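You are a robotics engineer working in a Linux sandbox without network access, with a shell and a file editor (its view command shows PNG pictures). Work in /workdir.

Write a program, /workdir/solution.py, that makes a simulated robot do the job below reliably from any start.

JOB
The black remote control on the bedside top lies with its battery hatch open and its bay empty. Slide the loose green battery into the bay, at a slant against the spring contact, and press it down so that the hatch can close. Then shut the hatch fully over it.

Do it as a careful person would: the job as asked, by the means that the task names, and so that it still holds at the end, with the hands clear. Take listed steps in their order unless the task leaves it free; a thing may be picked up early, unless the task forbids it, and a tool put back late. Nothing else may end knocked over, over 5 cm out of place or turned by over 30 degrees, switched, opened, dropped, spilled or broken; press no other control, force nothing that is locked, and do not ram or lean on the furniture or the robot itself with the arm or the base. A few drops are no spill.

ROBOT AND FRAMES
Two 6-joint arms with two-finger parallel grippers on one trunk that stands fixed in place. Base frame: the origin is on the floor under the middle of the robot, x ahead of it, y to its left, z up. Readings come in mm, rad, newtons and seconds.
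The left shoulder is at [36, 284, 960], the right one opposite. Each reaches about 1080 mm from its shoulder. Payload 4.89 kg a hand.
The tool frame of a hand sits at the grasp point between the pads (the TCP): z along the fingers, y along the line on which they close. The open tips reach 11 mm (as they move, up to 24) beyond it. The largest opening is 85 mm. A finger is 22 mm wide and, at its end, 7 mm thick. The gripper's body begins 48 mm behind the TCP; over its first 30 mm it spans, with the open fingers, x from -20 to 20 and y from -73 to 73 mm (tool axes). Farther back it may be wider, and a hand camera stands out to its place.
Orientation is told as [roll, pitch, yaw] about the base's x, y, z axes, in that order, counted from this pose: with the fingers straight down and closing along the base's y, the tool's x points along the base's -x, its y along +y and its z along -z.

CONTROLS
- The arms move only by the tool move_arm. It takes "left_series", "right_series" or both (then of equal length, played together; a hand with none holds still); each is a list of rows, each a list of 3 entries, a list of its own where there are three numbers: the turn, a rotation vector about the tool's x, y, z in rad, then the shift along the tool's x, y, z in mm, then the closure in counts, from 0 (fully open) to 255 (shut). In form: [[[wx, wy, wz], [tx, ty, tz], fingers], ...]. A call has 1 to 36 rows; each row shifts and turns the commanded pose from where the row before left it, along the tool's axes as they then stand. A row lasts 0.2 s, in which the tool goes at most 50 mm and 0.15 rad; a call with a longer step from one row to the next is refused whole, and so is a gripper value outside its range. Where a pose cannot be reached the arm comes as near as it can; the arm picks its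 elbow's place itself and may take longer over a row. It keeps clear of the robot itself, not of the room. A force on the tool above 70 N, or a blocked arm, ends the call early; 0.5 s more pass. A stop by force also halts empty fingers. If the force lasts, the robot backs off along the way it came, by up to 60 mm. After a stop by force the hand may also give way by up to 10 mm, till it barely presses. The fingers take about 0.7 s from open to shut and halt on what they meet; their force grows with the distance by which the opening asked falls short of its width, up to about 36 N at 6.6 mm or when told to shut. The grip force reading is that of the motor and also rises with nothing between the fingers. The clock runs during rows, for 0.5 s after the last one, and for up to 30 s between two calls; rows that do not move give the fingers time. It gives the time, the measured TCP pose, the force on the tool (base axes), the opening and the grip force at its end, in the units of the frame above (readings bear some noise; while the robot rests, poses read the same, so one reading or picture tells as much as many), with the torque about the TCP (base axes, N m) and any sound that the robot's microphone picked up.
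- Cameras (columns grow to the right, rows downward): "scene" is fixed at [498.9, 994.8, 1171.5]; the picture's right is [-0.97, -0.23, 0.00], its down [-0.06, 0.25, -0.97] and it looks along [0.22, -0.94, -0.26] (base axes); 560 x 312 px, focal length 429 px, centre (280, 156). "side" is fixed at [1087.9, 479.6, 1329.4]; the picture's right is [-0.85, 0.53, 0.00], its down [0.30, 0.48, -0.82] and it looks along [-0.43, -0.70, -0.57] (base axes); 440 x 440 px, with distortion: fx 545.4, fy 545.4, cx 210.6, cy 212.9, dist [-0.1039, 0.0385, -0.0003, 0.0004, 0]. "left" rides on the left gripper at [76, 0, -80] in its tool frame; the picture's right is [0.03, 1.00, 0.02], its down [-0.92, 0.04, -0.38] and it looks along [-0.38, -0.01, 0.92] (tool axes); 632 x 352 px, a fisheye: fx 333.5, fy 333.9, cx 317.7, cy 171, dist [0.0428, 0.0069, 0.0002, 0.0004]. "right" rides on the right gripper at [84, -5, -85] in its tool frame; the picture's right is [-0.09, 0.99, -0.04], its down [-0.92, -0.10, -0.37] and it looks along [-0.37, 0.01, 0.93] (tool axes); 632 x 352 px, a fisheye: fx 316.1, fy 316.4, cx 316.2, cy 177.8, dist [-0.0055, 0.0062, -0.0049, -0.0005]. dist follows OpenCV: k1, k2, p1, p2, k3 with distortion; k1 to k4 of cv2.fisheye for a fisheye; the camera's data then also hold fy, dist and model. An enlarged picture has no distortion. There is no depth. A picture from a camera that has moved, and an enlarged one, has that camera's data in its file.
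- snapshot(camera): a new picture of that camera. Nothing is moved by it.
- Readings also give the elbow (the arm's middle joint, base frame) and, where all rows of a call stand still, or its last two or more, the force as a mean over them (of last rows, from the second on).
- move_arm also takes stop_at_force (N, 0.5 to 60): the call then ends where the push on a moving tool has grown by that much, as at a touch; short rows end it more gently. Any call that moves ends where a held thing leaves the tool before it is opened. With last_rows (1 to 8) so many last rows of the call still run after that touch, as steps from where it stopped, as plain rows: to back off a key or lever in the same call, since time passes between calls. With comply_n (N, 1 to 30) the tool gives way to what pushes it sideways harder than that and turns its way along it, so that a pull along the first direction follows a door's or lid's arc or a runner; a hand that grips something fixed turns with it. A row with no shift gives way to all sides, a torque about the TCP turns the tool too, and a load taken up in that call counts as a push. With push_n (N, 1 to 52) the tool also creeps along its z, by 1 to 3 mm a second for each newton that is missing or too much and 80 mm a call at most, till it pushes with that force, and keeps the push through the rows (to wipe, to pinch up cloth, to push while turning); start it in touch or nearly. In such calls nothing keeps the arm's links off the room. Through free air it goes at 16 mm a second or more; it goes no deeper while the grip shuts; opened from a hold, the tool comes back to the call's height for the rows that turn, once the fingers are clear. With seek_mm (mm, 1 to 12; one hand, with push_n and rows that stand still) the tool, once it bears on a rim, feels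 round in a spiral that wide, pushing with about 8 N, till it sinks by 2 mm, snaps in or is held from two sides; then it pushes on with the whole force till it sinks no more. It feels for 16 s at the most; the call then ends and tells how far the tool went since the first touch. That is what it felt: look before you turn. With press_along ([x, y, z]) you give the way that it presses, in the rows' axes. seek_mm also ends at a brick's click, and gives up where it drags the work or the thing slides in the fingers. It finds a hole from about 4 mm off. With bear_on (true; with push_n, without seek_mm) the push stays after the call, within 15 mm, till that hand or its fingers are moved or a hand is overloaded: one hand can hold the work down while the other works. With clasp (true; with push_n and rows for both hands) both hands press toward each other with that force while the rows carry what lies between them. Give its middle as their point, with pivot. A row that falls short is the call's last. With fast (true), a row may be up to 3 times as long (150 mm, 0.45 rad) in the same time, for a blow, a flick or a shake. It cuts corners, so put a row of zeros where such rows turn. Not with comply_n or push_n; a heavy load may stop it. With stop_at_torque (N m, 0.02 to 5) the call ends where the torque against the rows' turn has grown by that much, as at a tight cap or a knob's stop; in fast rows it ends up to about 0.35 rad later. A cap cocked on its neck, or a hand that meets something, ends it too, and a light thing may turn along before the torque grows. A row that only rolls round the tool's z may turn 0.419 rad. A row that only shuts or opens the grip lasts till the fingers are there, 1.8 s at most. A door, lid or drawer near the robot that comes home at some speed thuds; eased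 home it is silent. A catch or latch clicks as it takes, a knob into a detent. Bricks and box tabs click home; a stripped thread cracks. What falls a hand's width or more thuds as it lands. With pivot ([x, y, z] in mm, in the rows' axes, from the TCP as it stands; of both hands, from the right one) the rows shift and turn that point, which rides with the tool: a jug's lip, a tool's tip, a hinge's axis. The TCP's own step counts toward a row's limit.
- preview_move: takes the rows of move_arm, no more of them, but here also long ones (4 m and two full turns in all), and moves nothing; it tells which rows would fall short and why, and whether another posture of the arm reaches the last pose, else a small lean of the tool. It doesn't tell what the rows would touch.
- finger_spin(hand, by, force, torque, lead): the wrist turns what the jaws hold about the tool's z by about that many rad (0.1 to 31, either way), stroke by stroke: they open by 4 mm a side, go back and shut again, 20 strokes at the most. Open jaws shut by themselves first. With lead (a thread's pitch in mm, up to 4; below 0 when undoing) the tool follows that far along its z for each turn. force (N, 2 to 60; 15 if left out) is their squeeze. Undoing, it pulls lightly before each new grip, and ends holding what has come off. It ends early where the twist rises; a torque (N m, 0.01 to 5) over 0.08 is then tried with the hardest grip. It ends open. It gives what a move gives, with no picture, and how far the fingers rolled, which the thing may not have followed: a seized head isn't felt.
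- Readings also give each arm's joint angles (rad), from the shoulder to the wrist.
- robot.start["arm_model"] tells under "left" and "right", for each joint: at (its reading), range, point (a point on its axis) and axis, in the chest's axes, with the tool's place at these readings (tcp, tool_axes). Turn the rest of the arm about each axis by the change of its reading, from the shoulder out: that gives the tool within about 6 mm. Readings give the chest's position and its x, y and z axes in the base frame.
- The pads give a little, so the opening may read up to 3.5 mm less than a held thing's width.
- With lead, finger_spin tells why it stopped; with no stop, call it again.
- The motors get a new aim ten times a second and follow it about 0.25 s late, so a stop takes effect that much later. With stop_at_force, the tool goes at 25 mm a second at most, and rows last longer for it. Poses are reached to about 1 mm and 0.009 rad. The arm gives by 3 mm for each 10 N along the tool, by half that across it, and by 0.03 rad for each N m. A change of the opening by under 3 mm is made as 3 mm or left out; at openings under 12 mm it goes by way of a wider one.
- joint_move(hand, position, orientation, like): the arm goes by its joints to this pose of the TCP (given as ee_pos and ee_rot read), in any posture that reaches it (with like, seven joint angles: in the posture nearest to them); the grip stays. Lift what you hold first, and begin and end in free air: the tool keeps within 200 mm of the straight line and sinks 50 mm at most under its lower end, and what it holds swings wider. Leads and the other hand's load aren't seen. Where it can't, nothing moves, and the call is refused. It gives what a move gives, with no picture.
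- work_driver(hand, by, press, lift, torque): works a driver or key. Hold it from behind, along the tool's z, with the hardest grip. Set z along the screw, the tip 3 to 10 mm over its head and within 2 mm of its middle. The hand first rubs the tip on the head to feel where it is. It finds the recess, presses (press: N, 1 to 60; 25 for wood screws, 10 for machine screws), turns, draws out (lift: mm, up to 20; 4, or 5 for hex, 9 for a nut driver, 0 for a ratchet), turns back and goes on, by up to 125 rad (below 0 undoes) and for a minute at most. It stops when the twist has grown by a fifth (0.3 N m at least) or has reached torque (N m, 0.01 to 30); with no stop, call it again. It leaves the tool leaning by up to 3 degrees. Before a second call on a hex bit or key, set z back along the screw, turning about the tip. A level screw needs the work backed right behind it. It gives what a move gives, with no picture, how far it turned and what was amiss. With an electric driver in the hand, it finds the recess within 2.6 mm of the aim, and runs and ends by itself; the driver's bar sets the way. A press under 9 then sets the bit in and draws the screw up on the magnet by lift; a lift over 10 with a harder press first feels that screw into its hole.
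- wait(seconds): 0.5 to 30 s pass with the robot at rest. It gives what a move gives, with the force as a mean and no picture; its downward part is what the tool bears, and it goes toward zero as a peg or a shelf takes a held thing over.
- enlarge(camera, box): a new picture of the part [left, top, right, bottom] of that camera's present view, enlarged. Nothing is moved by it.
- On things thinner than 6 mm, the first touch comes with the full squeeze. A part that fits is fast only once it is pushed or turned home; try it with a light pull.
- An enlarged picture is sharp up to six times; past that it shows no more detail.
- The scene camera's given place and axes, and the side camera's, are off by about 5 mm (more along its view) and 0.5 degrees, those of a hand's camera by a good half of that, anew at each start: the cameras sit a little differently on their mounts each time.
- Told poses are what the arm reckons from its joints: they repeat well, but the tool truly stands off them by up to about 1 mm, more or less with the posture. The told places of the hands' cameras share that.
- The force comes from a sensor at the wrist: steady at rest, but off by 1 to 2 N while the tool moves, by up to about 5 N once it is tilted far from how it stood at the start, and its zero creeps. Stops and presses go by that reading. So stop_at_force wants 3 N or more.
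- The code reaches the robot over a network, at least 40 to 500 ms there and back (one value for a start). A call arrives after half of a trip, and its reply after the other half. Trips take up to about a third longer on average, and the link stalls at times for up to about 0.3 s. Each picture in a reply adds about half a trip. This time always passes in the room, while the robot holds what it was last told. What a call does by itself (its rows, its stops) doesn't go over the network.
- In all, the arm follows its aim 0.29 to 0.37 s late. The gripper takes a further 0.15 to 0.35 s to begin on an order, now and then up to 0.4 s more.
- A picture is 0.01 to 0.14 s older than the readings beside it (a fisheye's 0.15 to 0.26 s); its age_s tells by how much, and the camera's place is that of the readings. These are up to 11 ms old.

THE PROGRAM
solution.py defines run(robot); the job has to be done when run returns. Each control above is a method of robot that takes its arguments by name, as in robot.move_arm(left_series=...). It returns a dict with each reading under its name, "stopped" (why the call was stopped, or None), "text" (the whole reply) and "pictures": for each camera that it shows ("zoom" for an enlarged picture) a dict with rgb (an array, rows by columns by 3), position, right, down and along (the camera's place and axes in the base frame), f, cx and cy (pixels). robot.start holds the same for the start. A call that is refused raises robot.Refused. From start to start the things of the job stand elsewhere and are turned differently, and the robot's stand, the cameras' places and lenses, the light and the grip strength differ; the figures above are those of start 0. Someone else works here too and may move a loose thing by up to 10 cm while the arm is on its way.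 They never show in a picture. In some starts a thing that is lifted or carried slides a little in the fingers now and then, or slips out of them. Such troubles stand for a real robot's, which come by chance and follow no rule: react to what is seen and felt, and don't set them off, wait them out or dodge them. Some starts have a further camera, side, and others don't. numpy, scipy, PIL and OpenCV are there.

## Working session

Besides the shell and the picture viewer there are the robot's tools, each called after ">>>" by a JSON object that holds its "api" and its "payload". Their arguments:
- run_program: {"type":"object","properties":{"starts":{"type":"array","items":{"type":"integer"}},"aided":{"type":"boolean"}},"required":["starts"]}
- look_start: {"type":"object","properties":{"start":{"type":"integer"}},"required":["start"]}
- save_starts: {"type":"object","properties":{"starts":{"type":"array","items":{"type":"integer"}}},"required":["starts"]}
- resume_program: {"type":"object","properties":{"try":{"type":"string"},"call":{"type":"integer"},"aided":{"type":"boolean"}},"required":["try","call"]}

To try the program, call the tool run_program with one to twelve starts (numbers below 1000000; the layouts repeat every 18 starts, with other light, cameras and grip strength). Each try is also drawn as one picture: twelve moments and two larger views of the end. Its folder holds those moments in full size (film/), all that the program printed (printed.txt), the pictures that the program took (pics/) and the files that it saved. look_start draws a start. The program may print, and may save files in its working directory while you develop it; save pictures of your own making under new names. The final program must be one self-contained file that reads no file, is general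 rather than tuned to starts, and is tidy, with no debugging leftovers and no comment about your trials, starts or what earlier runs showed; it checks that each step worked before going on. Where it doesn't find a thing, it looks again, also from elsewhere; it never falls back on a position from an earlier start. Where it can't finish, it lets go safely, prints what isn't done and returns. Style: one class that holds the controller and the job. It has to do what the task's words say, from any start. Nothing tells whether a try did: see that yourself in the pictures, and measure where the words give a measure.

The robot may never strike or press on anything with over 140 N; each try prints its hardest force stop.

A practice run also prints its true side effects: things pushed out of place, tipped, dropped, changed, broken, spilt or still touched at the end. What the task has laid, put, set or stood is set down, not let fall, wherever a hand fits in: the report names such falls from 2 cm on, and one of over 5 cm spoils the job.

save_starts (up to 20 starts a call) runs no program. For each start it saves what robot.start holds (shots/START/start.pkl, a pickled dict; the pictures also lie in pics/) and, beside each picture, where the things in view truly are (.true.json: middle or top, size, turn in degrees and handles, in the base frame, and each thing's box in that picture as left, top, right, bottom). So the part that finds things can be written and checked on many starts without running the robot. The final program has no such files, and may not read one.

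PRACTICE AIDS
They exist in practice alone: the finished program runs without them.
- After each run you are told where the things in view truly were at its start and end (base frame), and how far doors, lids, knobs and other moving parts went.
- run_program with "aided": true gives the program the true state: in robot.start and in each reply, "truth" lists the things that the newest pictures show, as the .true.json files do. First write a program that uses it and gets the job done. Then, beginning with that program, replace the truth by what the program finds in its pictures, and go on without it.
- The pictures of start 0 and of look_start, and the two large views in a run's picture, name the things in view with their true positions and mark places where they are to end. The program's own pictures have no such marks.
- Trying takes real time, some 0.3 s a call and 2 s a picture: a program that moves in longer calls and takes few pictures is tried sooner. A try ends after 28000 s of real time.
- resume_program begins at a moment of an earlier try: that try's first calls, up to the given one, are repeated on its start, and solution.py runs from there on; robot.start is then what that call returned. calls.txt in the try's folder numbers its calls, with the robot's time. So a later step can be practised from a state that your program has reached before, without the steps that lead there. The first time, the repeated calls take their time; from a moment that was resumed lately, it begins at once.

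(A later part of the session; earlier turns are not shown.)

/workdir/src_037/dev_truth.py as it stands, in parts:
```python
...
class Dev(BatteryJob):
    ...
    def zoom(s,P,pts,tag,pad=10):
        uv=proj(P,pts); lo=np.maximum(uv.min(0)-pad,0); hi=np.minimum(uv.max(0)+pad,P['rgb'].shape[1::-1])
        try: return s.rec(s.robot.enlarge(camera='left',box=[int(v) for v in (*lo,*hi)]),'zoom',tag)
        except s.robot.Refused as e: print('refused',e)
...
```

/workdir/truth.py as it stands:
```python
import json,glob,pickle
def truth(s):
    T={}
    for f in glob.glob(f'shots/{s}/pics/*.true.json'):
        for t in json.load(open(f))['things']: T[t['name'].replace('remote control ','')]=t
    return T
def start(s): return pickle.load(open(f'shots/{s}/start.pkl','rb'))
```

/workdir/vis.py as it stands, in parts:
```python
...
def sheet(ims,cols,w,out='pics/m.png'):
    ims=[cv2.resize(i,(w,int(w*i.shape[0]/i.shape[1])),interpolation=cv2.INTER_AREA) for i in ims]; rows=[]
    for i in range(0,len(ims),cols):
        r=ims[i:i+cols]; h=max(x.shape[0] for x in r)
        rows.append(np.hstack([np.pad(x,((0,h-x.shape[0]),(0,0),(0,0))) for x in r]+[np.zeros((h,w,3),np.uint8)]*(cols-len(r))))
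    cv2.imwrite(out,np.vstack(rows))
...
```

>>> {"api": "run_program", "payload": {"starts": [1000,1001,1002,1003,1004,1005,1006,1007,1008,1009]}}

```text
start 1000: the program ran to its end; ended at 293 s after 128 calls; force stops 0; side effects: none; picture: runs/038_start1000/film.png
truly, at the start (base frame, mm): rechargeable battery middle [829.0, 55.0, 717.0], turned 43.0 degrees; remote control battery bay top [914.0, -63.0, 713.0], turned -15.0 degrees; remote control battery hatch middle [925.0, -23.0, 768.0], turned to 110.0 degrees (shut 0.0, open 110.0); narrow wardrobe door middle [715.0, -504.0, 1190.0], turned to 0.0 degrees (shut 0.0, open 88.0)
truly, at the end (base frame, mm): rechargeable battery middle [918.0, -51.0, 720.0], turned -16.0 degrees; remote control battery bay top [919.0, -52.0, 713.0], turned -15.0 degrees; remote control battery hatch middle [918.0, -59.0, 733.0], turned to -0.0 degrees (shut 0.0, open 110.0); narrow wardrobe door middle [715.0, -504.0, 1190.0], turned to 0.0 degrees (shut 0.0, open 88.0)
truly, parts that move: remote control battery hatch turns from 0 (shut) to 110 (open) degrees: 110 at the start, -0 to 110 on the way, -0 at the end; narrow wardrobe door turns from 0 (shut) to 88 (open) degrees: 0 at the start, 0 to 0 on the way, 0 at the end; remote control minus key slides from 0 (shut) to 2 (open) mm: -0 at the start, -0 to -0 on the way, -0 at the end; remote control power key slides from 0 (shut) to 2 (open) mm: -0 at the start, -0 to -0 on the way, -0 at the end; remote control plus key slides from 0 (shut) to 2 (open) mm: -0 at the start, -0 to -0 on the way, -0 at the end; right bedside drawer slides from 0 (shut) to 295 (open) mm: 0 at the start, 0 to 0 on the way, 0 at the end; remote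 control spring contact slides from 0 (shut) to 3 (open) mm: -0 at the start, -0 to 3.2 on the way, 1.3 at the end; right bedside door turns from 0 (shut) to 88 (open) degrees: 0 at the start, 0 to 0 on the way, 0 at the end
Done: the battery is in its bay and the hatch is shut.

start 1001: the program ran to its end; ended at 463 s after 201 calls; force stops 0; side effects: none; picture: runs/038_start1001/film.png
truly, at the start (base frame, mm): rechargeable battery middle [744.0, 6.0, 675.0], turned -160.0 degrees; remote control battery bay top [853.0, -117.0, 671.0], turned -17.0 degrees; remote control battery hatch middle [863.0, -82.0, 720.0], turned to 110.0 degrees (shut 0.0, open 110.0); narrow wardrobe door middle [669.0, -419.0, 1130.0], turned to 0.0 degrees (shut 0.0, open 88.0)
truly, at the end (base frame, mm): rechargeable battery middle [868.0, -105.0, 678.0], turned -19.0 degrees; remote control battery bay top [868.0, -106.0, 671.0], turned -19.0 degrees; remote control battery hatch middle [866.0, -112.0, 689.0], turned to -0.0 degrees (shut 0.0, open 110.0); narrow wardrobe door middle [669.0, -419.0, 1130.0], turned to 0.0 degrees (shut 0.0, open 88.0)
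truly, parts that move: remote control battery hatch turns from 0 (shut) to 110 (open) degrees: 110 at the start, -0 to 110 on the way, -0 at the end; narrow wardrobe door turns from 0 (shut) to 88 (open) degrees: 0 at the start, 0 to 0 on the way, 0 at the end; remote control minus key slides from 0 (shut) to 2 (open) mm: -0 at the start, -0 to -0 on the way, -0 at the end; remote control power key slides from 0 (shut) to 2 (open) mm: -0 at the start, -0 to -0 on the way, -0 at the end; right bedside drawer slides from 0 (shut) to 260 (open) mm: 0 at the start, 0 to 0 on the way, 0 at the end; remote control plus key slides from 0 (shut) to 2 (open) mm: -0 at the start, -0 to -0 on the way, -0 at the end; remote control spring contact slides from 0 (shut) to 3 (open) mm: -0 at the start, -0 to 2.8 on the way, 1.1 at the end; right bedside door turns from 0 (shut) to 88 (open) degrees: 0 at the start, 0 to 0 on the way, 0 at the end
Setback: stopped in row 10 (left hand): the held thing left the tool; the commanded pose is now the measured one
Setback: the battery is no longer where it lay
Setback: the battery has swung down in the fingers
Done: the battery is in its bay and the hatch is shut.

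start 1002: the program ran to its end; ended at 320 s after 133 calls; force stops 0; side effects: none; picture: runs/038_start1002/film.png
truly, at the start (base frame, mm): rechargeable battery middle [739.0, 195.0, 625.0], turned -177.0 degrees; remote control battery bay top [854.0, 65.0, 621.0], turned 14.0 degrees; remote control battery hatch middle [845.0, 102.0, 671.0], turned to 110.0 degrees (shut 0.0, open 110.0); narrow wardrobe door middle [699.0, -350.0, 1045.0], turned to 0.0 degrees (shut 0.0, open 88.0)
truly, at the end (base frame, mm): rechargeable battery middle [850.0, 78.0, 628.0], turned 13.0 degrees; remote control battery bay top [851.0, 79.0, 621.0], turned 14.0 degrees; remote control battery hatch middle [853.0, 72.0, 639.0], turned to -0.0 degrees (shut 0.0, open 110.0); narrow wardrobe door middle [699.0, -350.0, 1045.0], turned to 0.0 degrees (shut 0.0, open 88.0); remote control power key middle [833.0, 150.0, 641.0], slid to -0.0 (shut 0.0, open 2.0)
truly, parts that move: remote control battery hatch turns from 0 (shut) to 110 (open) degrees: 110 at the start, -0 to 110 on the way, -0 at the end; narrow wardrobe door turns from 0 (shut) to 88 (open) degrees: 0 at the start, 0 to 0 on the way, 0 at the end; remote control power key slides from 0 (shut) to 2 (open) mm: -0 at the start, -0 to -0 on the way, -0 at the end; remote control minus key slides from 0 (shut) to 2 (open) mm: -0 at the start, -0 to -0 on the way, -0 at the end; remote control plus key slides from 0 (shut) to 2 (open) mm: -0 at the start, -0 to -0 on the way, -0 at the end; right bedside drawer slides from 0 (shut) to 270 (open) mm: 0 at the start, 0 to 0 on the way, 0 at the end; remote control spring contact slides from 0 (shut) to 3 (open) mm: -0 at the start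, -0 to 2.9 on the way, 1 at the end; right bedside door turns from 0 (shut) to 88 (open) degrees: 0 at the start, 0 to 0 on the way, 0 at the end
Done: the battery is in its bay and the hatch is shut.

start 1003: the program ran to its end; ended at 333 s after 147 calls; force stops 0; side effects: none; picture: runs/038_start1003/film.png
truly, at the start (base frame, mm): rechargeable battery middle [832.0, 140.0, 668.0], turned -155.0 degrees; remote control battery bay top [910.0, 69.0, 664.0], turned 13.0 degrees; remote control battery hatch middle [901.0, 107.0, 719.0], turned to 106.9 degrees (shut 0.0, open 110.0); narrow wardrobe door middle [771.0, -361.0, 1118.0], turned to 0.0 degrees (shut 0.0, open 88.0)
truly, at the end (base frame, mm): rechargeable battery middle [902.0, 79.0, 671.0], turned 3.0 degrees; remote control battery bay top [903.0, 79.0, 664.0], turned 4.0 degrees; remote control battery hatch middle [904.0, 72.0, 684.0], turned to -0.0 degrees (shut 0.0, open 110.0); narrow wardrobe door middle [771.0, -361.0, 1118.0], turned to 0.0 degrees (shut 0.0, open 88.0)
truly, parts that move: remote control battery hatch turns from 0 (shut) to 110 (open) degrees: 106.9 at the start, -0 to 106.9 on the way, -0 at the end; narrow wardrobe door turns from 0 (shut) to 88 (open) degrees: 0 at the start, 0 to 0 on the way, 0 at the end; remote control power key slides from 0 (shut) to 2 (open) mm: -0 at the start, -0 to -0 on the way, -0 at the end; remote control minus key slides from 0 (shut) to 2 (open) mm: -0 at the start, -0 to -0 on the way, -0 at the end; right bedside drawer slides from 0 (shut) to 292 (open) mm: 0 at the start, 0 to 0 on the way, 0 at the end; remote control plus key slides from 0 (shut) to 2 (open) mm: -0 at the start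, -0 to -0 on the way, -0 at the end; remote control spring contact slides from 0 (shut) to 3 (open) mm: -0 at the start, -0 to 3.1 on the way, 1.3 at the end; right bedside door turns from 0 (shut) to 88 (open) degrees: 0 at the start, 0 to 0 on the way, 0 at the end
Setback: the battery is no longer where it lay
Done: the battery is in its bay and the hatch is shut.

start 1004: the program ran to its end; ended at 273 s after 128 calls; force stops 0; side effects: none; picture: runs/038_start1004/film.png
truly, at the start (base frame, mm): rechargeable battery middle [783.0, 208.0, 647.0], turned -124.0 degrees; remote control battery bay top [871.0, 97.0, 643.0], turned 11.0 degrees; remote control battery hatch middle [864.0, 132.0, 695.0], turned to 104.8 degrees (shut 0.0, open 110.0); narrow wardrobe door middle [741.0, -339.0, 1084.0], turned to 0.0 degrees (shut 0.0, open 88.0)
truly, at the end (base frame, mm): rechargeable battery middle [869.0, 108.0, 650.0], turned 11.0 degrees; remote control battery bay top [868.0, 108.0, 643.0], turned 11.0 degrees; remote control battery hatch middle [869.0, 101.0, 661.0], turned to -0.0 degrees (shut 0.0, open 110.0); narrow wardrobe door middle [741.0, -339.0, 1084.0], turned to 0.0 degrees (shut 0.0, open 88.0)
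truly, parts that move: remote control battery hatch turns from 0 (shut) to 110 (open) degrees: 104.8 at the start, -0 to 104.8 on the way, -0 at the end; narrow wardrobe door turns from 0 (shut) to 88 (open) degrees: 0 at the start, 0 to 0 on the way, 0 at the end; remote control power key slides from 0 (shut) to 2 (open) mm: -0 at the start, -0 to -0 on the way, -0 at the end; remote control minus key slides from 0 (shut) to 2 (open) mm: -0 at the start, -0 to -0 on the way, -0 at the end; remote control plus key slides from 0 (shut) to 2 (open) mm: -0 at the start, -0 to -0 on the way, -0 at the end; soap dispenser pump slides from 0 (shut) to 12 (open) mm: -0 at the start, -0 to -0 on the way, -0 at the end; right bedside drawer slides from 0 (shut) to 273 (open) mm: 0 at the start, 0 to 0 on the way, 0 at the end; remote control spring contact slides from 0 (shut) to 3 (open) mm: -0 at the start, -0 to 2.9 on the way, 1.1 at the end
Done: the battery is in its bay and the hatch is shut.

start 1005: the program ran to its end; ended at 407 s after 189 calls; force stops 0; side effects: none; picture: runs/038_start1005/film.png
truly, at the start (base frame, mm): rechargeable battery middle [850.0, 106.0, 610.0], turned 136.0 degrees; remote control battery bay top [908.0, -99.0, 607.0], turned -10.0 degrees; remote control battery hatch middle [915.0, -62.0, 656.0], turned to 110.0 degrees (shut 0.0, open 110.0); narrow wardrobe door middle [719.0, -413.0, 1018.0], turned to 0.0 degrees (shut 0.0, open 88.0); mirror door middle [597.0, -715.0, 1018.0], turned to 0.0 degrees (shut 0.0, open 75.0)
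truly, at the end (base frame, mm): rechargeable battery middle [908.0, -87.0, 613.0], turned 162.0 degrees; remote control battery bay top [906.0, -87.0, 607.0], turned -19.0 degrees; remote control battery hatch middle [904.0, -93.0, 624.0], turned to -0.0 degrees (shut 0.0, open 110.0); narrow wardrobe door middle [719.0, -413.0, 1018.0], turned to 0.0 degrees (shut 0.0, open 88.0); mirror door middle [597.0, -715.0, 1018.0], turned to 0.0 degrees (shut 0.0, open 75.0)
truly, parts that move: remote control battery hatch turns from 0 (shut) to 110 (open) degrees: 110 at the start, -0 to 110 on the way, -0 at the end; narrow wardrobe door turns from 0 (shut) to 88 (open) degrees: 0 at the start, 0 to 0 on the way, 0 at the end; mirror door turns from 0 (shut) to 75 (open) degrees: 0 at the start, 0 to 0 on the way, 0 at the end; remote control power key slides from 0 (shut) to 2 (open) mm: -0 at the start, -0 to -0 on the way, -0 at the end; remote control plus key slides from 0 (shut) to 2 (open) mm: -0 at the start, -0 to -0 on the way, -0 at the end; right bedside drawer slides from 0 (shut) to 267 (open) mm: 0 at the start, 0 to 0 on the way, 0 at the end; remote control minus key slides from 0 (shut) to 2 (open) mm: -0 at the start, -0 to -0 on the way, -0 at the end; remote control spring contact slides from 0 (shut) to 3 (open) mm: -0 at the start, -0 to 2.8 on the way, 1.2 at the end
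Setback: stopped in row 24 (left hand): the held thing left the tool; the commanded pose is now the measured one
Setback: the battery is no longer where it lay
Setback: stopped in row 6 (left hand): the held thing left the tool; the commanded pose is now the measured one
Done: the battery is in its bay and the hatch is shut.

start 1006: the program ran to its end; ended at 280 s after 128 calls; force stops 0; side effects: none; picture: runs/038_start1006/film.png
truly, at the start (base frame, mm): rechargeable battery middle [814.0, 175.0, 647.0], turned -5.0 degrees; remote control battery bay top [875.0, 31.0, 643.0], turned -10.0 degrees; remote control battery hatch middle [881.0, 65.0, 694.0], turned to 104.9 degrees (shut 0.0, open 110.0); narrow wardrobe door middle [759.0, -367.0, 1075.0], turned to 0.0 degrees (shut 0.0, open 88.0); remote control power key middle [888.0, 102.0, 663.0], slid to -0.0 (shut 0.0, open 2.0); remote control minus key middle [873.0, 80.0, 663.0], slid to -0.0 (shut 0.0, open 2.0); remote control plus key middle [894.0, 76.0, 663.0], slid to -0.0 (shut 0.0, open 2.0); remote control middle [883.0, 73.0, 650.0], turned -10.0 degrees; mirror door middle [665.0, -681.0, 1075.0], turned to 0.0 degrees (shut 0.0, open 75.0); remote control spring contact middle [879.0, 55.0, 651.0], slid to -0.0 (shut 0.0, open 3.0)
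truly, at the end (base frame, mm): rechargeable battery middle [880.0, 43.0, 650.0], turned -6.0 degrees; remote control battery bay top [879.0, 43.0, 643.0], turned -9.0 degrees; remote control battery hatch middle [878.0, 37.0, 661.0], turned to -0.0 degrees (shut 0.0, open 110.0); narrow wardrobe door middle [759.0, -367.0, 1075.0], turned to 0.0 degrees (shut 0.0, open 88.0); remote control minus key middle [876.0, 92.0, 663.0], slid to -0.0 (shut 0.0, open 2.0); remote control power key middle [890.0, 115.0, 663.0], slid to -0.0 (shut 0.0, open 2.0); remote control plus key middle [897.0, 89.0, 663.0], slid to -0.0 (shut 0.0, open 2.0); remote control middle [886.0, 85.0, 650.0], turned -9.0 degrees; remote control spring contact middle [883.0, 68.0, 651.0], slid to 1.3 (shut 0.0, open 3.0); mirror door middle [665.0, -681.0, 1075.0], turned to 0.0 degrees (shut 0.0, open 75.0)
truly, parts that move: remote control battery hatch turns from 0 (shut) to 110 (open) degrees: 104.9 at the start, -0 to 105 on the way, -0 at the end; narrow wardrobe door turns from 0 (shut) to 88 (open) degrees: 0 at the start, 0 to 0 on the way, 0 at the end; remote control power key slides from 0 (shut) to 2 (open) mm: -0 at the start, -0 to -0 on the way, -0 at the end; remote control minus key slides from 0 (shut) to 2 (open) mm: -0 at the start, -0 to -0 on the way, -0 at the end; remote control plus key slides from 0 (shut) to 2 (open) mm: -0 at the start, -0 to -0 on the way, -0 at the end; mirror door turns from 0 (shut) to 75 (open) degrees: 0 at the start, 0 to 0 on the way, 0 at the end; remote control spring contact slides from 0 (shut) to 3 (open) mm: -0 at the start, -0 to 2.9 on the way, 1.3 at the end; right bedside drawer slides from 0 (shut) to 268 (open) mm: 0 at the start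, 0 to 0 on the way, 0 at the end
Done: the battery is in its bay and the hatch is shut.

start 1007: the program ran to its end; ended at 353 s after 153 calls; force stops 0; side effects: none; picture: runs/038_start1007/film.png
truly, at the start (base frame, mm): rechargeable battery middle [799.0, 117.0, 772.0], turned -21.0 degrees; remote control battery bay top [895.0, -99.0, 768.0], turned -9.0 degrees; remote control battery hatch middle [901.0, -61.0, 822.0], turned to 106.9 degrees (shut 0.0, open 110.0); narrow wardrobe door middle [698.0, -452.0, 1286.0], turned to 0.0 degrees (shut 0.0, open 88.0)
truly, at the end (base frame, mm): rechargeable battery middle [896.0, -87.0, 775.0], turned 165.0 degrees; remote control battery bay top [895.0, -87.0, 768.0], turned -16.0 degrees; remote control battery hatch middle [893.0, -93.0, 787.0], turned to -0.0 degrees (shut 0.0, open 110.0); narrow wardrobe door middle [698.0, -452.0, 1286.0], turned to 0.0 degrees (shut 0.0, open 88.0)
truly, parts that move: remote control battery hatch turns from 0 (shut) to 110 (open) degrees: 106.9 at the start, -0 to 107 on the way, -0 at the end; narrow wardrobe door turns from 0 (shut) to 88 (open) degrees: 0 at the start, 0 to 0 on the way, 0 at the end; remote control minus key slides from 0 (shut) to 2 (open) mm: -0 at the start, -0 to -0 on the way, -0 at the end; remote control power key slides from 0 (shut) to 2 (open) mm: -0 at the start, -0 to -0 on the way, -0 at the end; remote control plus key slides from 0 (shut) to 2 (open) mm: -0 at the start, -0 to -0 on the way, -0 at the end; right bedside drawer slides from 0 (shut) to 290 (open) mm: 0 at the start, 0 to 0 on the way, 0 at the end; remote control spring contact slides from 0 (shut) to 3 (open) mm: -0 at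 the start, -0 to 3.1 on the way, 1 at the end
Setback: stopped in row 6 (left hand): the held thing left the tool; the commanded pose is now the measured one
Done: the battery is in its bay and the hatch is shut.

start 1008: the program ran to its end; ended at 381 s after 169 calls; force stops 0; side effects: none; picture: runs/038_start1008/film.png
truly, at the start (base frame, mm): rechargeable battery middle [806.0, 65.0, 721.0], turned -146.0 degrees; remote control battery bay top [927.0, -158.0, 717.0], turned -22.0 degrees; remote control battery hatch middle [943.0, -119.0, 772.0], turned to 110.0 degrees (shut 0.0, open 110.0); lid middle [787.0, -94.0, 906.0], turned -26.0 degrees; narrow wardrobe door middle [657.0, -507.0, 1201.0], turned to 0.0 degrees (shut 0.0, open 88.0); water bottle middle [787.0, -94.0, 812.0], turned -26.0 degrees
truly, at the end (base frame, mm): rechargeable battery middle [928.0, -148.0, 724.0], turned -25.0 degrees; remote control battery bay top [926.0, -147.0, 717.0], turned -26.0 degrees; remote control battery hatch middle [923.0, -153.0, 736.0], turned to -0.0 degrees (shut 0.0, open 110.0); lid middle [787.0, -94.0, 906.0], turned -26.0 degrees; narrow wardrobe door middle [657.0, -507.0, 1201.0], turned to 0.0 degrees (shut 0.0, open 88.0); water bottle middle [787.0, -94.0, 812.0], turned -26.0 degrees
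truly, parts that move: remote control battery hatch turns from 0 (shut) to 110 (open) degrees: 110 at the start, -0 to 110 on the way, -0 at the end; narrow wardrobe door turns from 0 (shut) to 88 (open) degrees: 0 at the start, 0 to 0 on the way, 0 at the end; remote control minus key slides from 0 (shut) to 2 (open) mm: -0 at the start, -0 to -0 on the way, -0 at the end; remote control power key slides from 0 (shut) to 2 (open) mm: -0 at the start, -0 to -0 on the way, -0 at the end; remote control plus key slides from 0 (shut) to 2 (open) mm: -0 at the start, -0 to -0 on the way, -0 at the end; right bedside drawer slides from 0 (shut) to 299 (open) mm: 0 at the start, 0 to 0 on the way, 0 at the end; remote control spring contact slides from 0 (shut) to 3 (open) mm: -0 at the start, -0 to 2.1 on the way, 1.3 at the end; right bedside door turns from 0 (shut) to 88 (open) degrees: 0 at the start, 0 to 0 on the way, 0 at the end
Done: the battery is in its bay and the hatch is shut.

start 1009: the program ran to its end; ended at 383 s after 164 calls; force stops 0; side effects: none; picture: runs/038_start1009/film.png
truly, at the start (base frame, mm): rechargeable battery middle [720.0, 184.0, 701.0], turned 115.0 degrees; remote control battery bay top [811.0, 61.0, 697.0], turned -9.0 degrees; remote control battery hatch middle [817.0, 102.0, 752.0], turned to 110.0 degrees (shut 0.0, open 110.0); narrow wardrobe door middle [699.0, -411.0, 1172.0], turned to 0.0 degrees (shut 0.0, open 88.0); remote control power key middle [823.0, 141.0, 719.0], slid to -0.0 (shut 0.0, open 2.0); remote control minus key middle [808.0, 115.0, 719.0], slid to -0.0 (shut 0.0, open 2.0); remote control plus key middle [831.0, 112.0, 719.0], slid to -0.0 (shut 0.0, open 2.0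); remote control middle [818.0, 108.0, 705.0], turned -9.0 degrees
truly, at the end (base frame, mm): rechargeable battery middle [813.0, 76.0, 704.0], turned -8.0 degrees; remote control battery bay top [811.0, 77.0, 697.0], turned -9.0 degrees; remote control battery hatch middle [809.0, 69.0, 716.0], turned to -0.0 degrees (shut 0.0, open 110.0); narrow wardrobe door middle [699.0, -411.0, 1172.0], turned to 0.0 degrees (shut 0.0, open 88.0); remote control power key middle [824.0, 156.0, 719.0], slid to -0.0 (shut 0.0, open 2.0); remote control minus key middle [808.0, 131.0, 719.0], slid to -0.0 (shut 0.0, open 2.0); remote control plus key middle [831.0, 127.0, 719.0], slid to -0.0 (shut 0.0, open 2.0); remote control middle [818.0, 123.0, 705.0], turned -9.0 degrees; remote control spring contact middle [815.0, 104.0, 706.0], slid to 1.3 (shut 0.0, open 3.0)
truly, parts that move: remote control battery hatch turns from 0 (shut) to 110 (open) degrees: 110 at the start, -0 to 110 on the way, -0 at the end; narrow wardrobe door turns from 0 (shut) to 88 (open) degrees: 0 at the start, 0 to 0 on the way, 0 at the end; remote control power key slides from 0 (shut) to 2 (open) mm: -0 at the start, -0 to -0 on the way, -0 at the end; remote control minus key slides from 0 (shut) to 2 (open) mm: -0 at the start, -0 to -0 on the way, -0 at the end; remote control plus key slides from 0 (shut) to 2 (open) mm: -0 at the start, -0 to -0 on the way, -0 at the end; remote control spring contact slides from 0 (shut) to 3 (open) mm: -0 at the start, -0 to 3.2 on the way, 1.3 at the end; right bedside drawer slides from 0 (shut) to 299 (open) mm: 0 at the start, 0 to 0 on the way, 0 at the end; right bedside door turns from 0 (shut) to 88 (open) degrees: 0 at the start, 0 to 0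 on the way, 0 at the end
Done: the battery is in its bay and the hatch is shut.
```

```bash
cd /workdir; ls runs/038_start1005/pics | tail -8; cat > t21.py <<'E'
from vis import *
ims=[]
for a in sys.argv[2:]:
    r,ks=a.split(':'); Zs=sorted(glob.glob(f'runs/{r}/pics/*zoom.png'))
    for k in ks.split(','):
        im=(255*(cv2.imread(Zs[-int(k)])/255.)**.7).astype(np.uint8); cv2.putText(im,f'{r[9:]} -{k}',(3,26),0,.9,(0,255,255),2); ims.append(im)
sheet(ims,int(sys.argv[1]),1600//int(sys.argv[1]))
E
python t21.py 3 038_start1005:12,8,2 038_start1007:12,8,2
```

```text
209_zoom.json
209_zoom.png
213_left.json
213_left.png
220_zoom.json
220_zoom.png
222_zoom.json
222_zoom.png
```

View /workdir/pics/m.png

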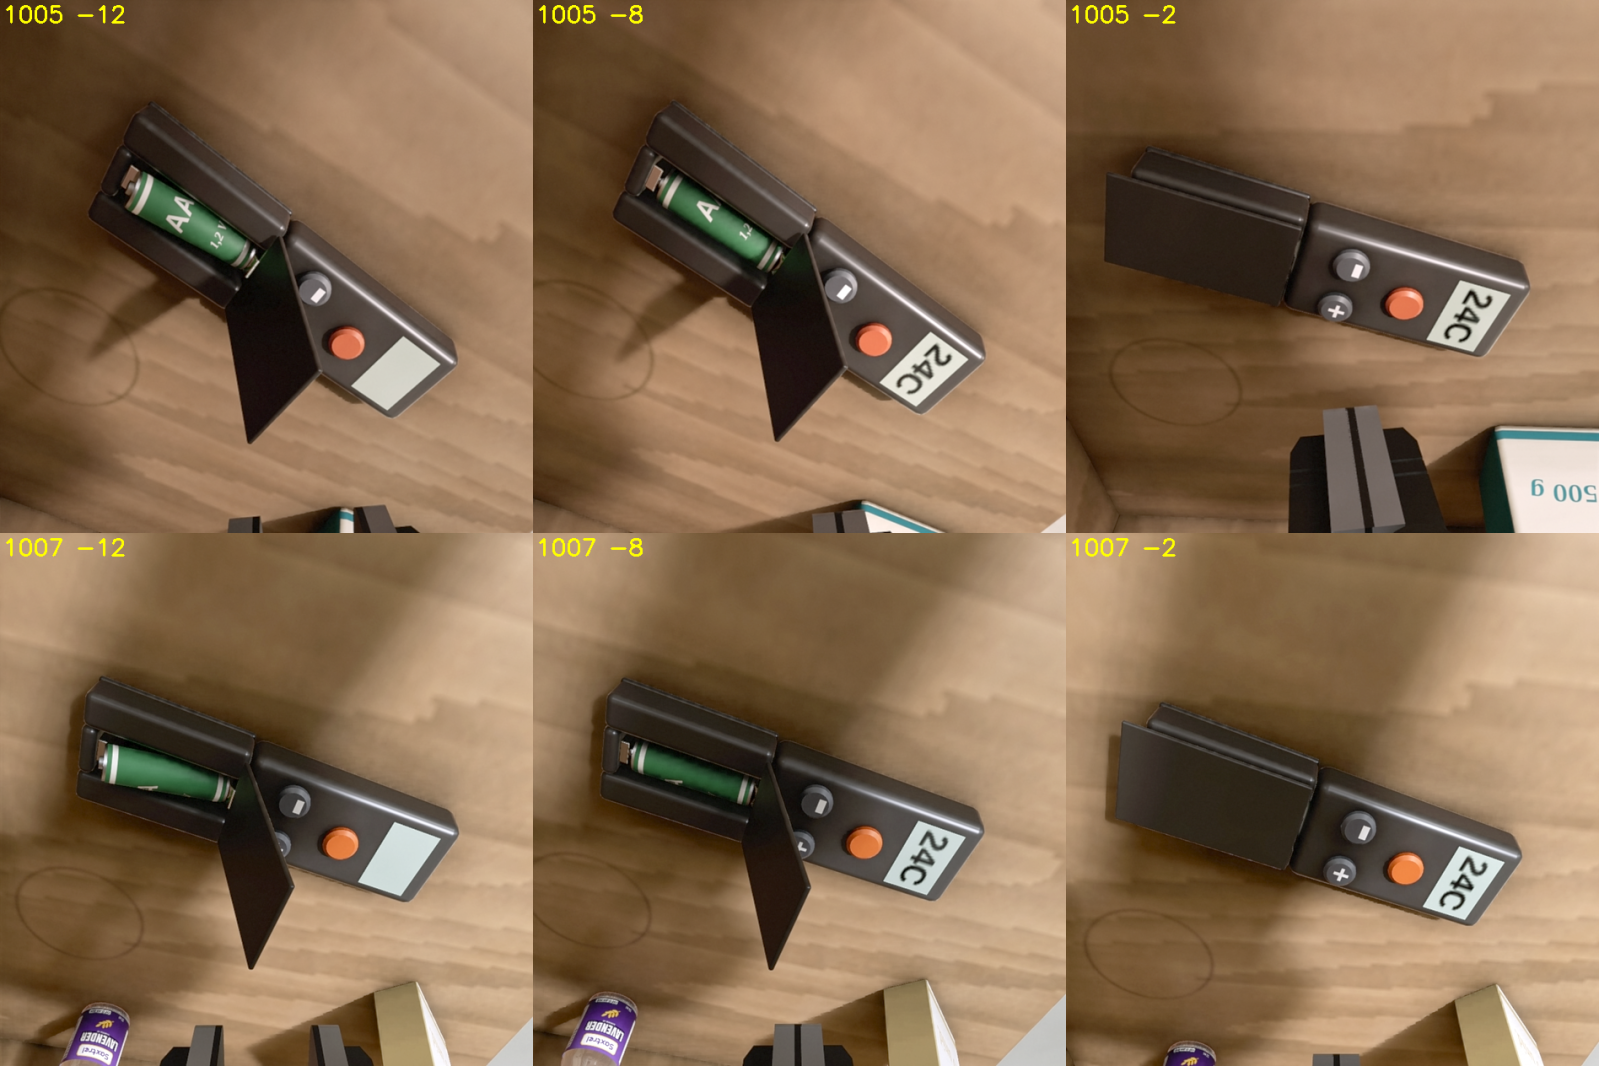

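>>> {"api": "run_program", "payload": {"starts": [1010,1011,1012,1013,1014,1015,1016,1017]}}

```text
start 1010: the simulator could not run this start; take another

start 1011: the simulator could not run this start; take another

start 1012: the simulator could not run this start; take another

start 1013: the simulator could not run this start; take another

start 1014: the simulator could not run this start; take another

start 1015: the simulator could not run this start; take another

start 1016: the simulator could not run this start; take another

start 1017: the simulator could not run this start; take another
```

```bash
cd /workdir; df -h . /tmp | cat; du -sh runs; ls runs | tail -4; md5sum solution.py final_A.py
```

```text
Filesystem      Size  Used Avail Use% Mounted on
/dev/vda        252G  6.7G   75G   9% /
/dev/vda        252G  6.7G   75G   9% /
5.2G	runs
039_start1014
039_start1015
039_start1016
039_start1017
d2bbb3516a7db156901cc7f6784abcac  solution.py
d2bbb3516a7db156901cc7f6784abcac  final_A.py
```

>>> {"api": "run_program", "payload": {"starts": [2000,2001,2002,2003]}}

```text
start 2000: the program ran to its end; ended at 322 s after 149 calls; force stops 0; side effects: none; picture: runs/040_start2000/film.png
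truly, at the start (base frame, mm): rechargeable battery middle [822.0, 171.0, 722.0], turned -57.0 degrees; remote control battery bay top [916.0, -25.0, 718.0], turned -4.0 degrees; remote control battery hatch middle [918.0, 15.0, 772.0], turned to 110.0 degrees (shut 0.0, open 110.0); narrow wardrobe door middle [780.0, -346.0, 1198.0], turned to 0.0 degrees (shut 0.0, open 88.0)
truly, at the end (base frame, mm): rechargeable battery middle [918.0, -22.0, 725.0], turned -5.0 degrees; remote control battery bay top [916.0, -22.0, 718.0], turned -7.0 degrees; remote control battery hatch middle [915.0, -29.0, 737.0], turned to -0.0 degrees (shut 0.0, open 110.0); narrow wardrobe door middle [780.0, -346.0, 1198.0], turned to 0.0 degrees (shut 0.0, open 88.0)
truly, parts that move: remote control battery hatch turns from 0 (shut) to 110 (open) degrees: 110 at the start, -0 to 110 on the way, -0 at the end; narrow wardrobe door turns from 0 (shut) to 88 (open) degrees: 0 at the start, 0 to 0 on the way, 0 at the end; remote control minus key slides from 0 (shut) to 2 (open) mm: -0 at the start, -0 to -0 on the way, -0 at the end; remote control power key slides from 0 (shut) to 2 (open) mm: -0 at the start, -0 to -0 on the way, -0 at the end; remote control plus key slides from 0 (shut) to 2 (open) mm: -0 at the start, -0 to -0 on the way, -0 at the end; right bedside drawer slides from 0 (shut) to 288 (open) mm: 0 at the start, 0 to 0 on the way, 0 at the end; remote control spring contact slides from 0 (shut) to 3 (open) mm: -0 at the start, -0 to 3.1 on the way, 1.3 at the end; right bedside door turns from 0 (shut) to 88 (open) degrees: 0 at the start, 0 to 0 on the way, 0 at the end
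Done: the battery is in its bay and the hatch is shut.

start 2001: the program ran to its end; ended at 337 s after 152 calls; force stops 0; side effects: none; picture: runs/040_start2001/film.png
truly, at the start (base frame, mm): rechargeable battery middle [845.0, 122.0, 705.0], turned -106.0 degrees; remote control battery bay top [941.0, -6.0, 701.0], turned 7.0 degrees; remote control battery hatch middle [937.0, 32.0, 751.0], turned to 110.0 degrees (shut 0.0, open 110.0); narrow wardrobe door middle [723.0, -413.0, 1169.0], turned to 0.0 degrees (shut 0.0, open 88.0)
truly, at the end (base frame, mm): rechargeable battery middle [938.0, 6.0, 708.0], turned 1.0 degrees; remote control battery bay top [935.0, 6.0, 701.0], turned 1.0 degrees; remote control battery hatch middle [936.0, -1.0, 719.0], turned to -0.0 degrees (shut 0.0, open 110.0); narrow wardrobe door middle [723.0, -413.0, 1169.0], turned to 0.0 degrees (shut 0.0, open 88.0)
truly, parts that move: remote control battery hatch turns from 0 (shut) to 110 (open) degrees: 110 at the start, -0 to 110 on the way, -0 at the end; narrow wardrobe door turns from 0 (shut) to 88 (open) degrees: 0 at the start, 0 to 0 on the way, 0 at the end; remote control power key slides from 0 (shut) to 2 (open) mm: -0 at the start, -0 to -0 on the way, -0 at the end; remote control minus key slides from 0 (shut) to 2 (open) mm: -0 at the start, -0 to -0 on the way, -0 at the end; remote control plus key slides from 0 (shut) to 2 (open) mm: -0 at the start, -0 to -0 on the way, -0 at the end; right bedside drawer slides from 0 (shut) to 270 (open) mm: 0 at the start, 0 to 0 on the way, 0 at the end; remote control spring contact slides from 0 (shut) to 3 (open) mm: -0 at the start, -0 to 2.9 on the way, 1.1 at the end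; right bedside door turns from 0 (shut) to 88 (open) degrees: 0 at the start, 0 to 0 on the way, 0 at the end
Setback: the battery is no longer where it lay
Done: the battery is in its bay and the hatch is shut.

start 2002: the program ran to its end; ended at 327 s after 128 calls; force stops 0; side effects: none; picture: runs/040_start2002/film.png
truly, at the start (base frame, mm): rechargeable battery middle [791.0, 137.0, 774.0], turned 14.0 degrees; remote control battery bay top [907.0, -14.0, 770.0], turned -9.0 degrees; remote control battery hatch middle [912.0, 24.0, 825.0], turned to 105.4 degrees (shut 0.0, open 110.0); narrow wardrobe door middle [729.0, -371.0, 1286.0], turned to 0.0 degrees (shut 0.0, open 88.0)
truly, at the end (base frame, mm): rechargeable battery middle [907.0, 2.0, 777.0], turned -15.0 degrees; remote control battery bay top [905.0, 2.0, 770.0], turned -15.0 degrees; remote control battery hatch middle [903.0, -5.0, 789.0], turned to -0.0 degrees (shut 0.0, open 110.0); narrow wardrobe door middle [729.0, -371.0, 1286.0], turned to 0.0 degrees (shut 0.0, open 88.0)
truly, parts that move: remote control battery hatch turns from 0 (shut) to 110 (open) degrees: 105.4 at the start, -0 to 105.4 on the way, -0 at the end; narrow wardrobe door turns from 0 (shut) to 88 (open) degrees: 0 at the start, 0 to 0 on the way, 0 at the end; remote control minus key slides from 0 (shut) to 2 (open) mm: -0 at the start, -0 to -0 on the way, -0 at the end; remote control power key slides from 0 (shut) to 2 (open) mm: -0 at the start, -0 to -0 on the way, -0 at the end; remote control plus key slides from 0 (shut) to 2 (open) mm: -0 at the start, -0 to -0 on the way, -0 at the end; right bedside drawer slides from 0 (shut) to 291 (open) mm: 0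 at the start, 0 to 0 on the way, 0 at the end; remote control spring contact slides from 0 (shut) to 3 (open) mm: -0 at the start, -0 to 2 on the way, 1.2 at the end; right bedside door turns from 0 (shut) to 88 (open) degrees: 0 at the start, 0 to 0 on the way, 0 at the end
Done: the battery is in its bay and the hatch is shut.

start 2003: the program ran to its end; ended at 283 s after 125 calls; force stops 0; side effects: none; picture: runs/040_start2003/film.png
truly, at the start (base frame, mm): rechargeable battery middle [759.0, 212.0, 677.0], turned -154.0 degrees; remote control battery bay top [798.0, -4.0, 673.0], turned -16.0 degrees; remote control battery hatch middle [807.0, 29.0, 724.0], turned to 103.6 degrees (shut 0.0, open 110.0); narrow wardrobe door middle [697.0, -331.0, 1135.0], turned to 0.0 degrees (shut 0.0, open 88.0); remote control power key middle [818.0, 66.0, 693.0], slid to -0.0 (shut 0.0, open 2.0); remote control minus key middle [801.0, 45.0, 693.0], slid to -0.0 (shut 0.0, open 2.0); cologne cap middle [1005.0, 189.0, 764.0], turned -148.0 degrees; remote control plus key middle [821.0, 39.0, 693.0], slid to -0.0 (shut 0.0, open 2.0); remote control middle [810.0, 37.0, 680.0], turned -16.0 degrees; cologne bottle middle [1005.0, 189.0, 719.0], turned -148.0 degrees
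truly, at the end (base frame, mm): rechargeable battery middle [802.0, 5.0, 680.0], turned -15.0 degrees; remote control battery bay top [800.0, 5.0, 673.0], turned -16.0 degrees; remote control battery hatch middle [799.0, -1.0, 691.0], turned to 0.0 degrees (shut 0.0, open 110.0); narrow wardrobe door middle [697.0, -331.0, 1135.0], turned to 0.0 degrees (shut 0.0, open 88.0); remote control power key middle [821.0, 75.0, 693.0], slid to -0.0 (shut 0.0, open 2.0); remote control minus key middle [804.0, 54.0, 693.0], slid to -0.0 (shut 0.0, open 2.0); remote control plus key middle [824.0, 48.0, 693.0], slid to -0.0 (shut 0.0, open 2.0); remote control middle [812.0, 46.0, 680.0], turned -16.0 degrees; cologne cap middle [1005.0, 189.0, 764.0], turned -148.0 degrees; remote control spring contact middle [807.0, 29.0, 681.0], slid to 0.8 (shut 0.0, open 3.0); cologne bottle middle [1005.0, 189.0, 719.0], turned -148.0 degrees
truly, parts that move: remote control battery hatch turns from 0 (shut) to 110 (open) degrees: 103.6 at the start, 0 to 103.7 on the way, 0 at the end; narrow wardrobe door turns from 0 (shut) to 88 (open) degrees: 0 at the start, 0 to 0 on the way, 0 at the end; remote control power key slides from 0 (shut) to 2 (open) mm: -0 at the start, -0 to -0 on the way, -0 at the end; remote control minus key slides from 0 (shut) to 2 (open) mm: -0 at the start, -0 to -0 on the way, -0 at the end; remote control plus key slides from 0 (shut) to 2 (open) mm: -0 at the start, -0 to -0 on the way, -0 at the end; right bedside drawer slides from 0 (shut) to 268 (open) mm: 0 at the start, 0 to 0 on the way, 0 at the end; remote control spring contact slides from 0 (shut) to 3 (open) mm: -0 at the start, -0 to 2.9 on the way, 0.8 at the end; right bedside door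 turns from 0 (shut) to 88 (open) degrees: 0 at the start, 0 to 0 on the way, 0 at the end
Done: the battery is in its bay and the hatch is shut.
```

>>> {"api": "run_program", "payload": {"starts": [2004,2005,2006,2007]}}

```text
start 2004: the program ran to its end; ended at 406 s after 164 calls; force stops 0; side effects: none; picture: runs/041_start2004/film.png
truly, at the start (base frame, mm): rechargeable battery middle [879.0, 198.0, 695.0], turned 119.0 degrees; remote control battery bay top [967.0, -33.0, 691.0], turned -18.0 degrees; remote control battery hatch middle [978.0, 3.0, 742.0], turned to 110.0 degrees (shut 0.0, open 110.0); narrow wardrobe door middle [737.0, -361.0, 1154.0], turned to 0.0 degrees (shut 0.0, open 88.0); conditioner bottle flip lid middle [835.0, -23.0, 886.0], turned to -0.0 degrees (shut 0.0, open 150.0); conditioner bottle middle [834.0, -23.0, 785.0], turned 136.0 degrees
truly, at the end (base frame, mm): rechargeable battery middle [971.0, -27.0, 698.0], turned -19.0 degrees; remote control battery bay top [969.0, -26.0, 691.0], turned -19.0 degrees; remote control battery hatch middle [966.0, -33.0, 709.0], turned to -0.0 degrees (shut 0.0, open 110.0); narrow wardrobe door middle [737.0, -361.0, 1154.0], turned to 0.0 degrees (shut 0.0, open 88.0); conditioner bottle flip lid middle [835.0, -23.0, 886.0], turned to -0.0 degrees (shut 0.0, open 150.0); conditioner bottle middle [834.0, -23.0, 785.0], turned 136.0 degrees
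truly, parts that move: remote control battery hatch turns from 0 (shut) to 110 (open) degrees: 110 at the start, -0 to 110 on the way, -0 at the end; narrow wardrobe door turns from 0 (shut) to 88 (open) degrees: 0 at the start, 0 to 0 on the way, 0 at the end; conditioner bottle flip lid turns from 0 (shut) to 150 (open) degrees: -0 at the start, -0 to -0 on the way, -0 at the end; remote control minus key slides from 0 (shut) to 2 (open) mm: -0 at the start, -0 to -0 on the way, -0 at the end; remote control power key slides from 0 (shut) to 2 (open) mm: -0 at the start, -0 to -0 on the way, -0 at the end; remote control plus key slides from 0 (shut) to 2 (open) mm: -0 at the start, -0 to -0 on the way, -0 at the end; right bedside drawer slides from 0 (shut) to 270 (open) mm: 0 at the start, 0 to 0 on the way, 0 at the end; remote control spring contact slides from 0 (shut) to 3 (open) mm: -0 at the start, -0 to 1.6 on the way, 1.2 at the end
Done: the battery is in its bay and the hatch is shut.

start 2005: the program ran to its end; ended at 287 s after 133 calls; force stops 0; side effects: none; picture: runs/041_start2005/film.png
truly, at the start (base frame, mm): rechargeable battery middle [878.0, 93.0, 680.0], turned 138.0 degrees; remote control battery bay top [887.0, -64.0, 676.0], turned 14.0 degrees; remote control battery hatch middle [878.0, -28.0, 725.0], turned to 110.0 degrees (shut 0.0, open 110.0); narrow wardrobe door middle [709.0, -424.0, 1131.0], turned to 0.0 degrees (shut 0.0, open 88.0)
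truly, at the end (base frame, mm): rechargeable battery middle [878.0, -55.0, 683.0], turned 4.0 degrees; remote control battery bay top [876.0, -55.0, 676.0], turned 3.0 degrees; remote control battery hatch middle [877.0, -61.0, 694.0], turned to -0.0 degrees (shut 0.0, open 110.0); narrow wardrobe door middle [709.0, -424.0, 1131.0], turned to 0.0 degrees (shut 0.0, open 88.0)
truly, parts that move: remote control battery hatch turns from 0 (shut) to 110 (open) degrees: 110 at the start, -0 to 110 on the way, -0 at the end; narrow wardrobe door turns from 0 (shut) to 88 (open) degrees: 0 at the start, 0 to 0 on the way, 0 at the end; right bedside drawer slides from 0 (shut) to 263 (open) mm: 0 at the start, 0 to 0 on the way, 0 at the end; remote control power key slides from 0 (shut) to 2 (open) mm: -0 at the start, -0 to -0 on the way, -0 at the end; remote control minus key slides from 0 (shut) to 2 (open) mm: -0 at the start, -0 to -0 on the way, -0 at the end; remote control plus key slides from 0 (shut) to 2 (open) mm: -0 at the start, -0 to -0 on the way, -0 at the end; remote control spring contact slides from 0 (shut) to 3 (open) mm: -0 at the start, -0 to 2.6 on the way, 1.2 at the end; right bedside door turns from 0 (shut) to 88 (open) degrees: 0 at the start, 0 to 0 on the way, 0 at the end
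Done: the battery is in its bay and the hatch is shut.

start 2006: the program ran to its end; ended at 292 s after 131 calls; force stops 0; side effects: none; picture: runs/041_start2006/film.png
truly, at the start (base frame, mm): rechargeable battery middle [769.0, 77.0, 697.0], turned -19.0 degrees; remote control battery bay top [870.0, -7.0, 693.0], turned 4.0 degrees; remote control battery hatch middle [867.0, 33.0, 746.0], turned to 110.0 degrees (shut 0.0, open 110.0); narrow wardrobe door middle [657.0, -438.0, 1157.0], turned to 0.0 degrees (shut 0.0, open 88.0)
truly, at the end (base frame, mm): rechargeable battery middle [865.0, 6.0, 700.0], turned -3.0 degrees; remote control battery bay top [863.0, 6.0, 693.0], turned -4.0 degrees; remote control battery hatch middle [863.0, -1.0, 712.0], turned to -0.0 degrees (shut 0.0, open 110.0); narrow wardrobe door middle [657.0, -438.0, 1157.0], turned to 0.0 degrees (shut 0.0, open 88.0)
truly, parts that move: remote control battery hatch turns from 0 (shut) to 110 (open) degrees: 110 at the start, -0 to 110 on the way, -0 at the end; narrow wardrobe door turns from 0 (shut) to 88 (open) degrees: 0 at the start, 0 to 0 on the way, 0 at the end; remote control minus key slides from 0 (shut) to 2 (open) mm: -0 at the start, -0 to -0 on the way, -0 at the end; remote control power key slides from 0 (shut) to 2 (open) mm: -0 at the start, -0 to -0 on the way, -0 at the end; remote control plus key slides from 0 (shut) to 2 (open) mm: -0 at the start, -0 to -0 on the way, -0 at the end; right bedside drawer slides from 0 (shut) to 290 (open) mm: 0 at the start, 0 to 0 on the way, 0 at the end; remote control spring contact slides from 0 (shut) to 3 (open) mm: -0 at the start, -0 to 3.1 on the way, 1.3 at the end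; right bedside door turns from 0 (shut) to 88 (open) degrees: 0 at the start, 0 to 0 on the way, 0 at the end
Done: the battery is in its bay and the hatch is shut.

start 2007: the program ran to its end; ended at 355 s after 152 calls; force stops 1, the hardest at 70 N; side effects: none; picture: runs/041_start2007/film.png
truly, at the start (base frame, mm): rechargeable battery middle [658.0, 33.0, 600.0], turned 165.0 degrees; remote control battery bay top [758.0, -87.0, 596.0], turned -19.0 degrees; remote control battery hatch middle [770.0, -52.0, 645.0], turned to 110.0 degrees (shut 0.0, open 110.0); narrow wardrobe door middle [607.0, -478.0, 1004.0], turned to 0.0 degrees (shut 0.0, open 88.0); remote control power key middle [782.0, -19.0, 616.0], slid to -0.0 (shut 0.0, open 2.0); remote control minus key middle [764.0, -39.0, 616.0], slid to -0.0 (shut 0.0, open 2.0); remote control plus key middle [784.0, -46.0, 616.0], slid to -0.0 (shut 0.0, open 2.0); remote control middle [772.0, -47.0, 603.0], turned -19.0 degrees
truly, at the end (base frame, mm): rechargeable battery middle [768.0, -77.0, 603.0], turned -16.0 degrees; remote control battery bay top [766.0, -76.0, 596.0], turned -18.0 degrees; remote control battery hatch middle [764.0, -83.0, 614.0], turned to -0.0 degrees (shut 0.0, open 110.0); narrow wardrobe door middle [607.0, -478.0, 1004.0], turned to 0.0 degrees (shut 0.0, open 88.0); remote control power key middle [788.0, -8.0, 616.0], slid to -0.0 (shut 0.0, open 2.0); remote control minus key middle [770.0, -28.0, 616.0], slid to -0.0 (shut 0.0, open 2.0); remote control plus key middle [790.0, -35.0, 616.0], slid to -0.0 (shut 0.0, open 2.0); remote control middle [779.0, -36.0, 603.0], turned -18.0 degrees; remote control spring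 contact middle [773.0, -53.0, 604.0], slid to 1.2 (shut 0.0, open 3.0)
truly, parts that move: remote control battery hatch turns from 0 (shut) to 110 (open) degrees: 110 at the start, -0 to 110 on the way, -0 at the end; narrow wardrobe door turns from 0 (shut) to 88 (open) degrees: 0 at the start, 0 to 0 on the way, 0 at the end; remote control power key slides from 0 (shut) to 2 (open) mm: -0 at the start, -0 to -0 on the way, -0 at the end; remote control minus key slides from 0 (shut) to 2 (open) mm: -0 at the start, -0 to -0 on the way, -0 at the end; remote control plus key slides from 0 (shut) to 2 (open) mm: -0 at the start, -0 to -0 on the way, -0 at the end; right bedside drawer slides from 0 (shut) to 265 (open) mm: 0 at the start, 0 to 0 on the way, 0 at the end; remote control spring contact slides from 0 (shut) to 3 (open) mm: -0 at the start, -0 to 2.8 on the way, 1.2 at the end; right bedside door turns from 0 (shut) to 88 (open) degrees: 0 at the start, 0 to 0 on the way, 0 at the end
Setback: the battery is no longer where it lay
Done: the battery is in its bay and the hatch is shut.
```

```bash
cd /workdir; python t21.py 6 $(for d in runs/038_* runs/040_* runs/041_*; do echo ${d#runs/}:2; done); md5sum solution.py runs/041_start2007/solution.py; grep -i -n 'stop' runs/041_start2007/calls.txt | tail -3; tail -9 runs/041_start2007/calls.txt
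```

```text
d2bbb3516a7db156901cc7f6784abcac  solution.py
d2bbb3516a7db156901cc7f6784abcac  runs/041_start2007/solution.py
144 335.2 s move_arm
145 337.0 s move_arm
146 338.2 s move_arm
147 340.6 s move_arm
148 343.7 s move_arm
149 343.8 s enlarge
150 348.4 s move_arm
151 348.5 s enlarge
152 354.9 s move_arm
```

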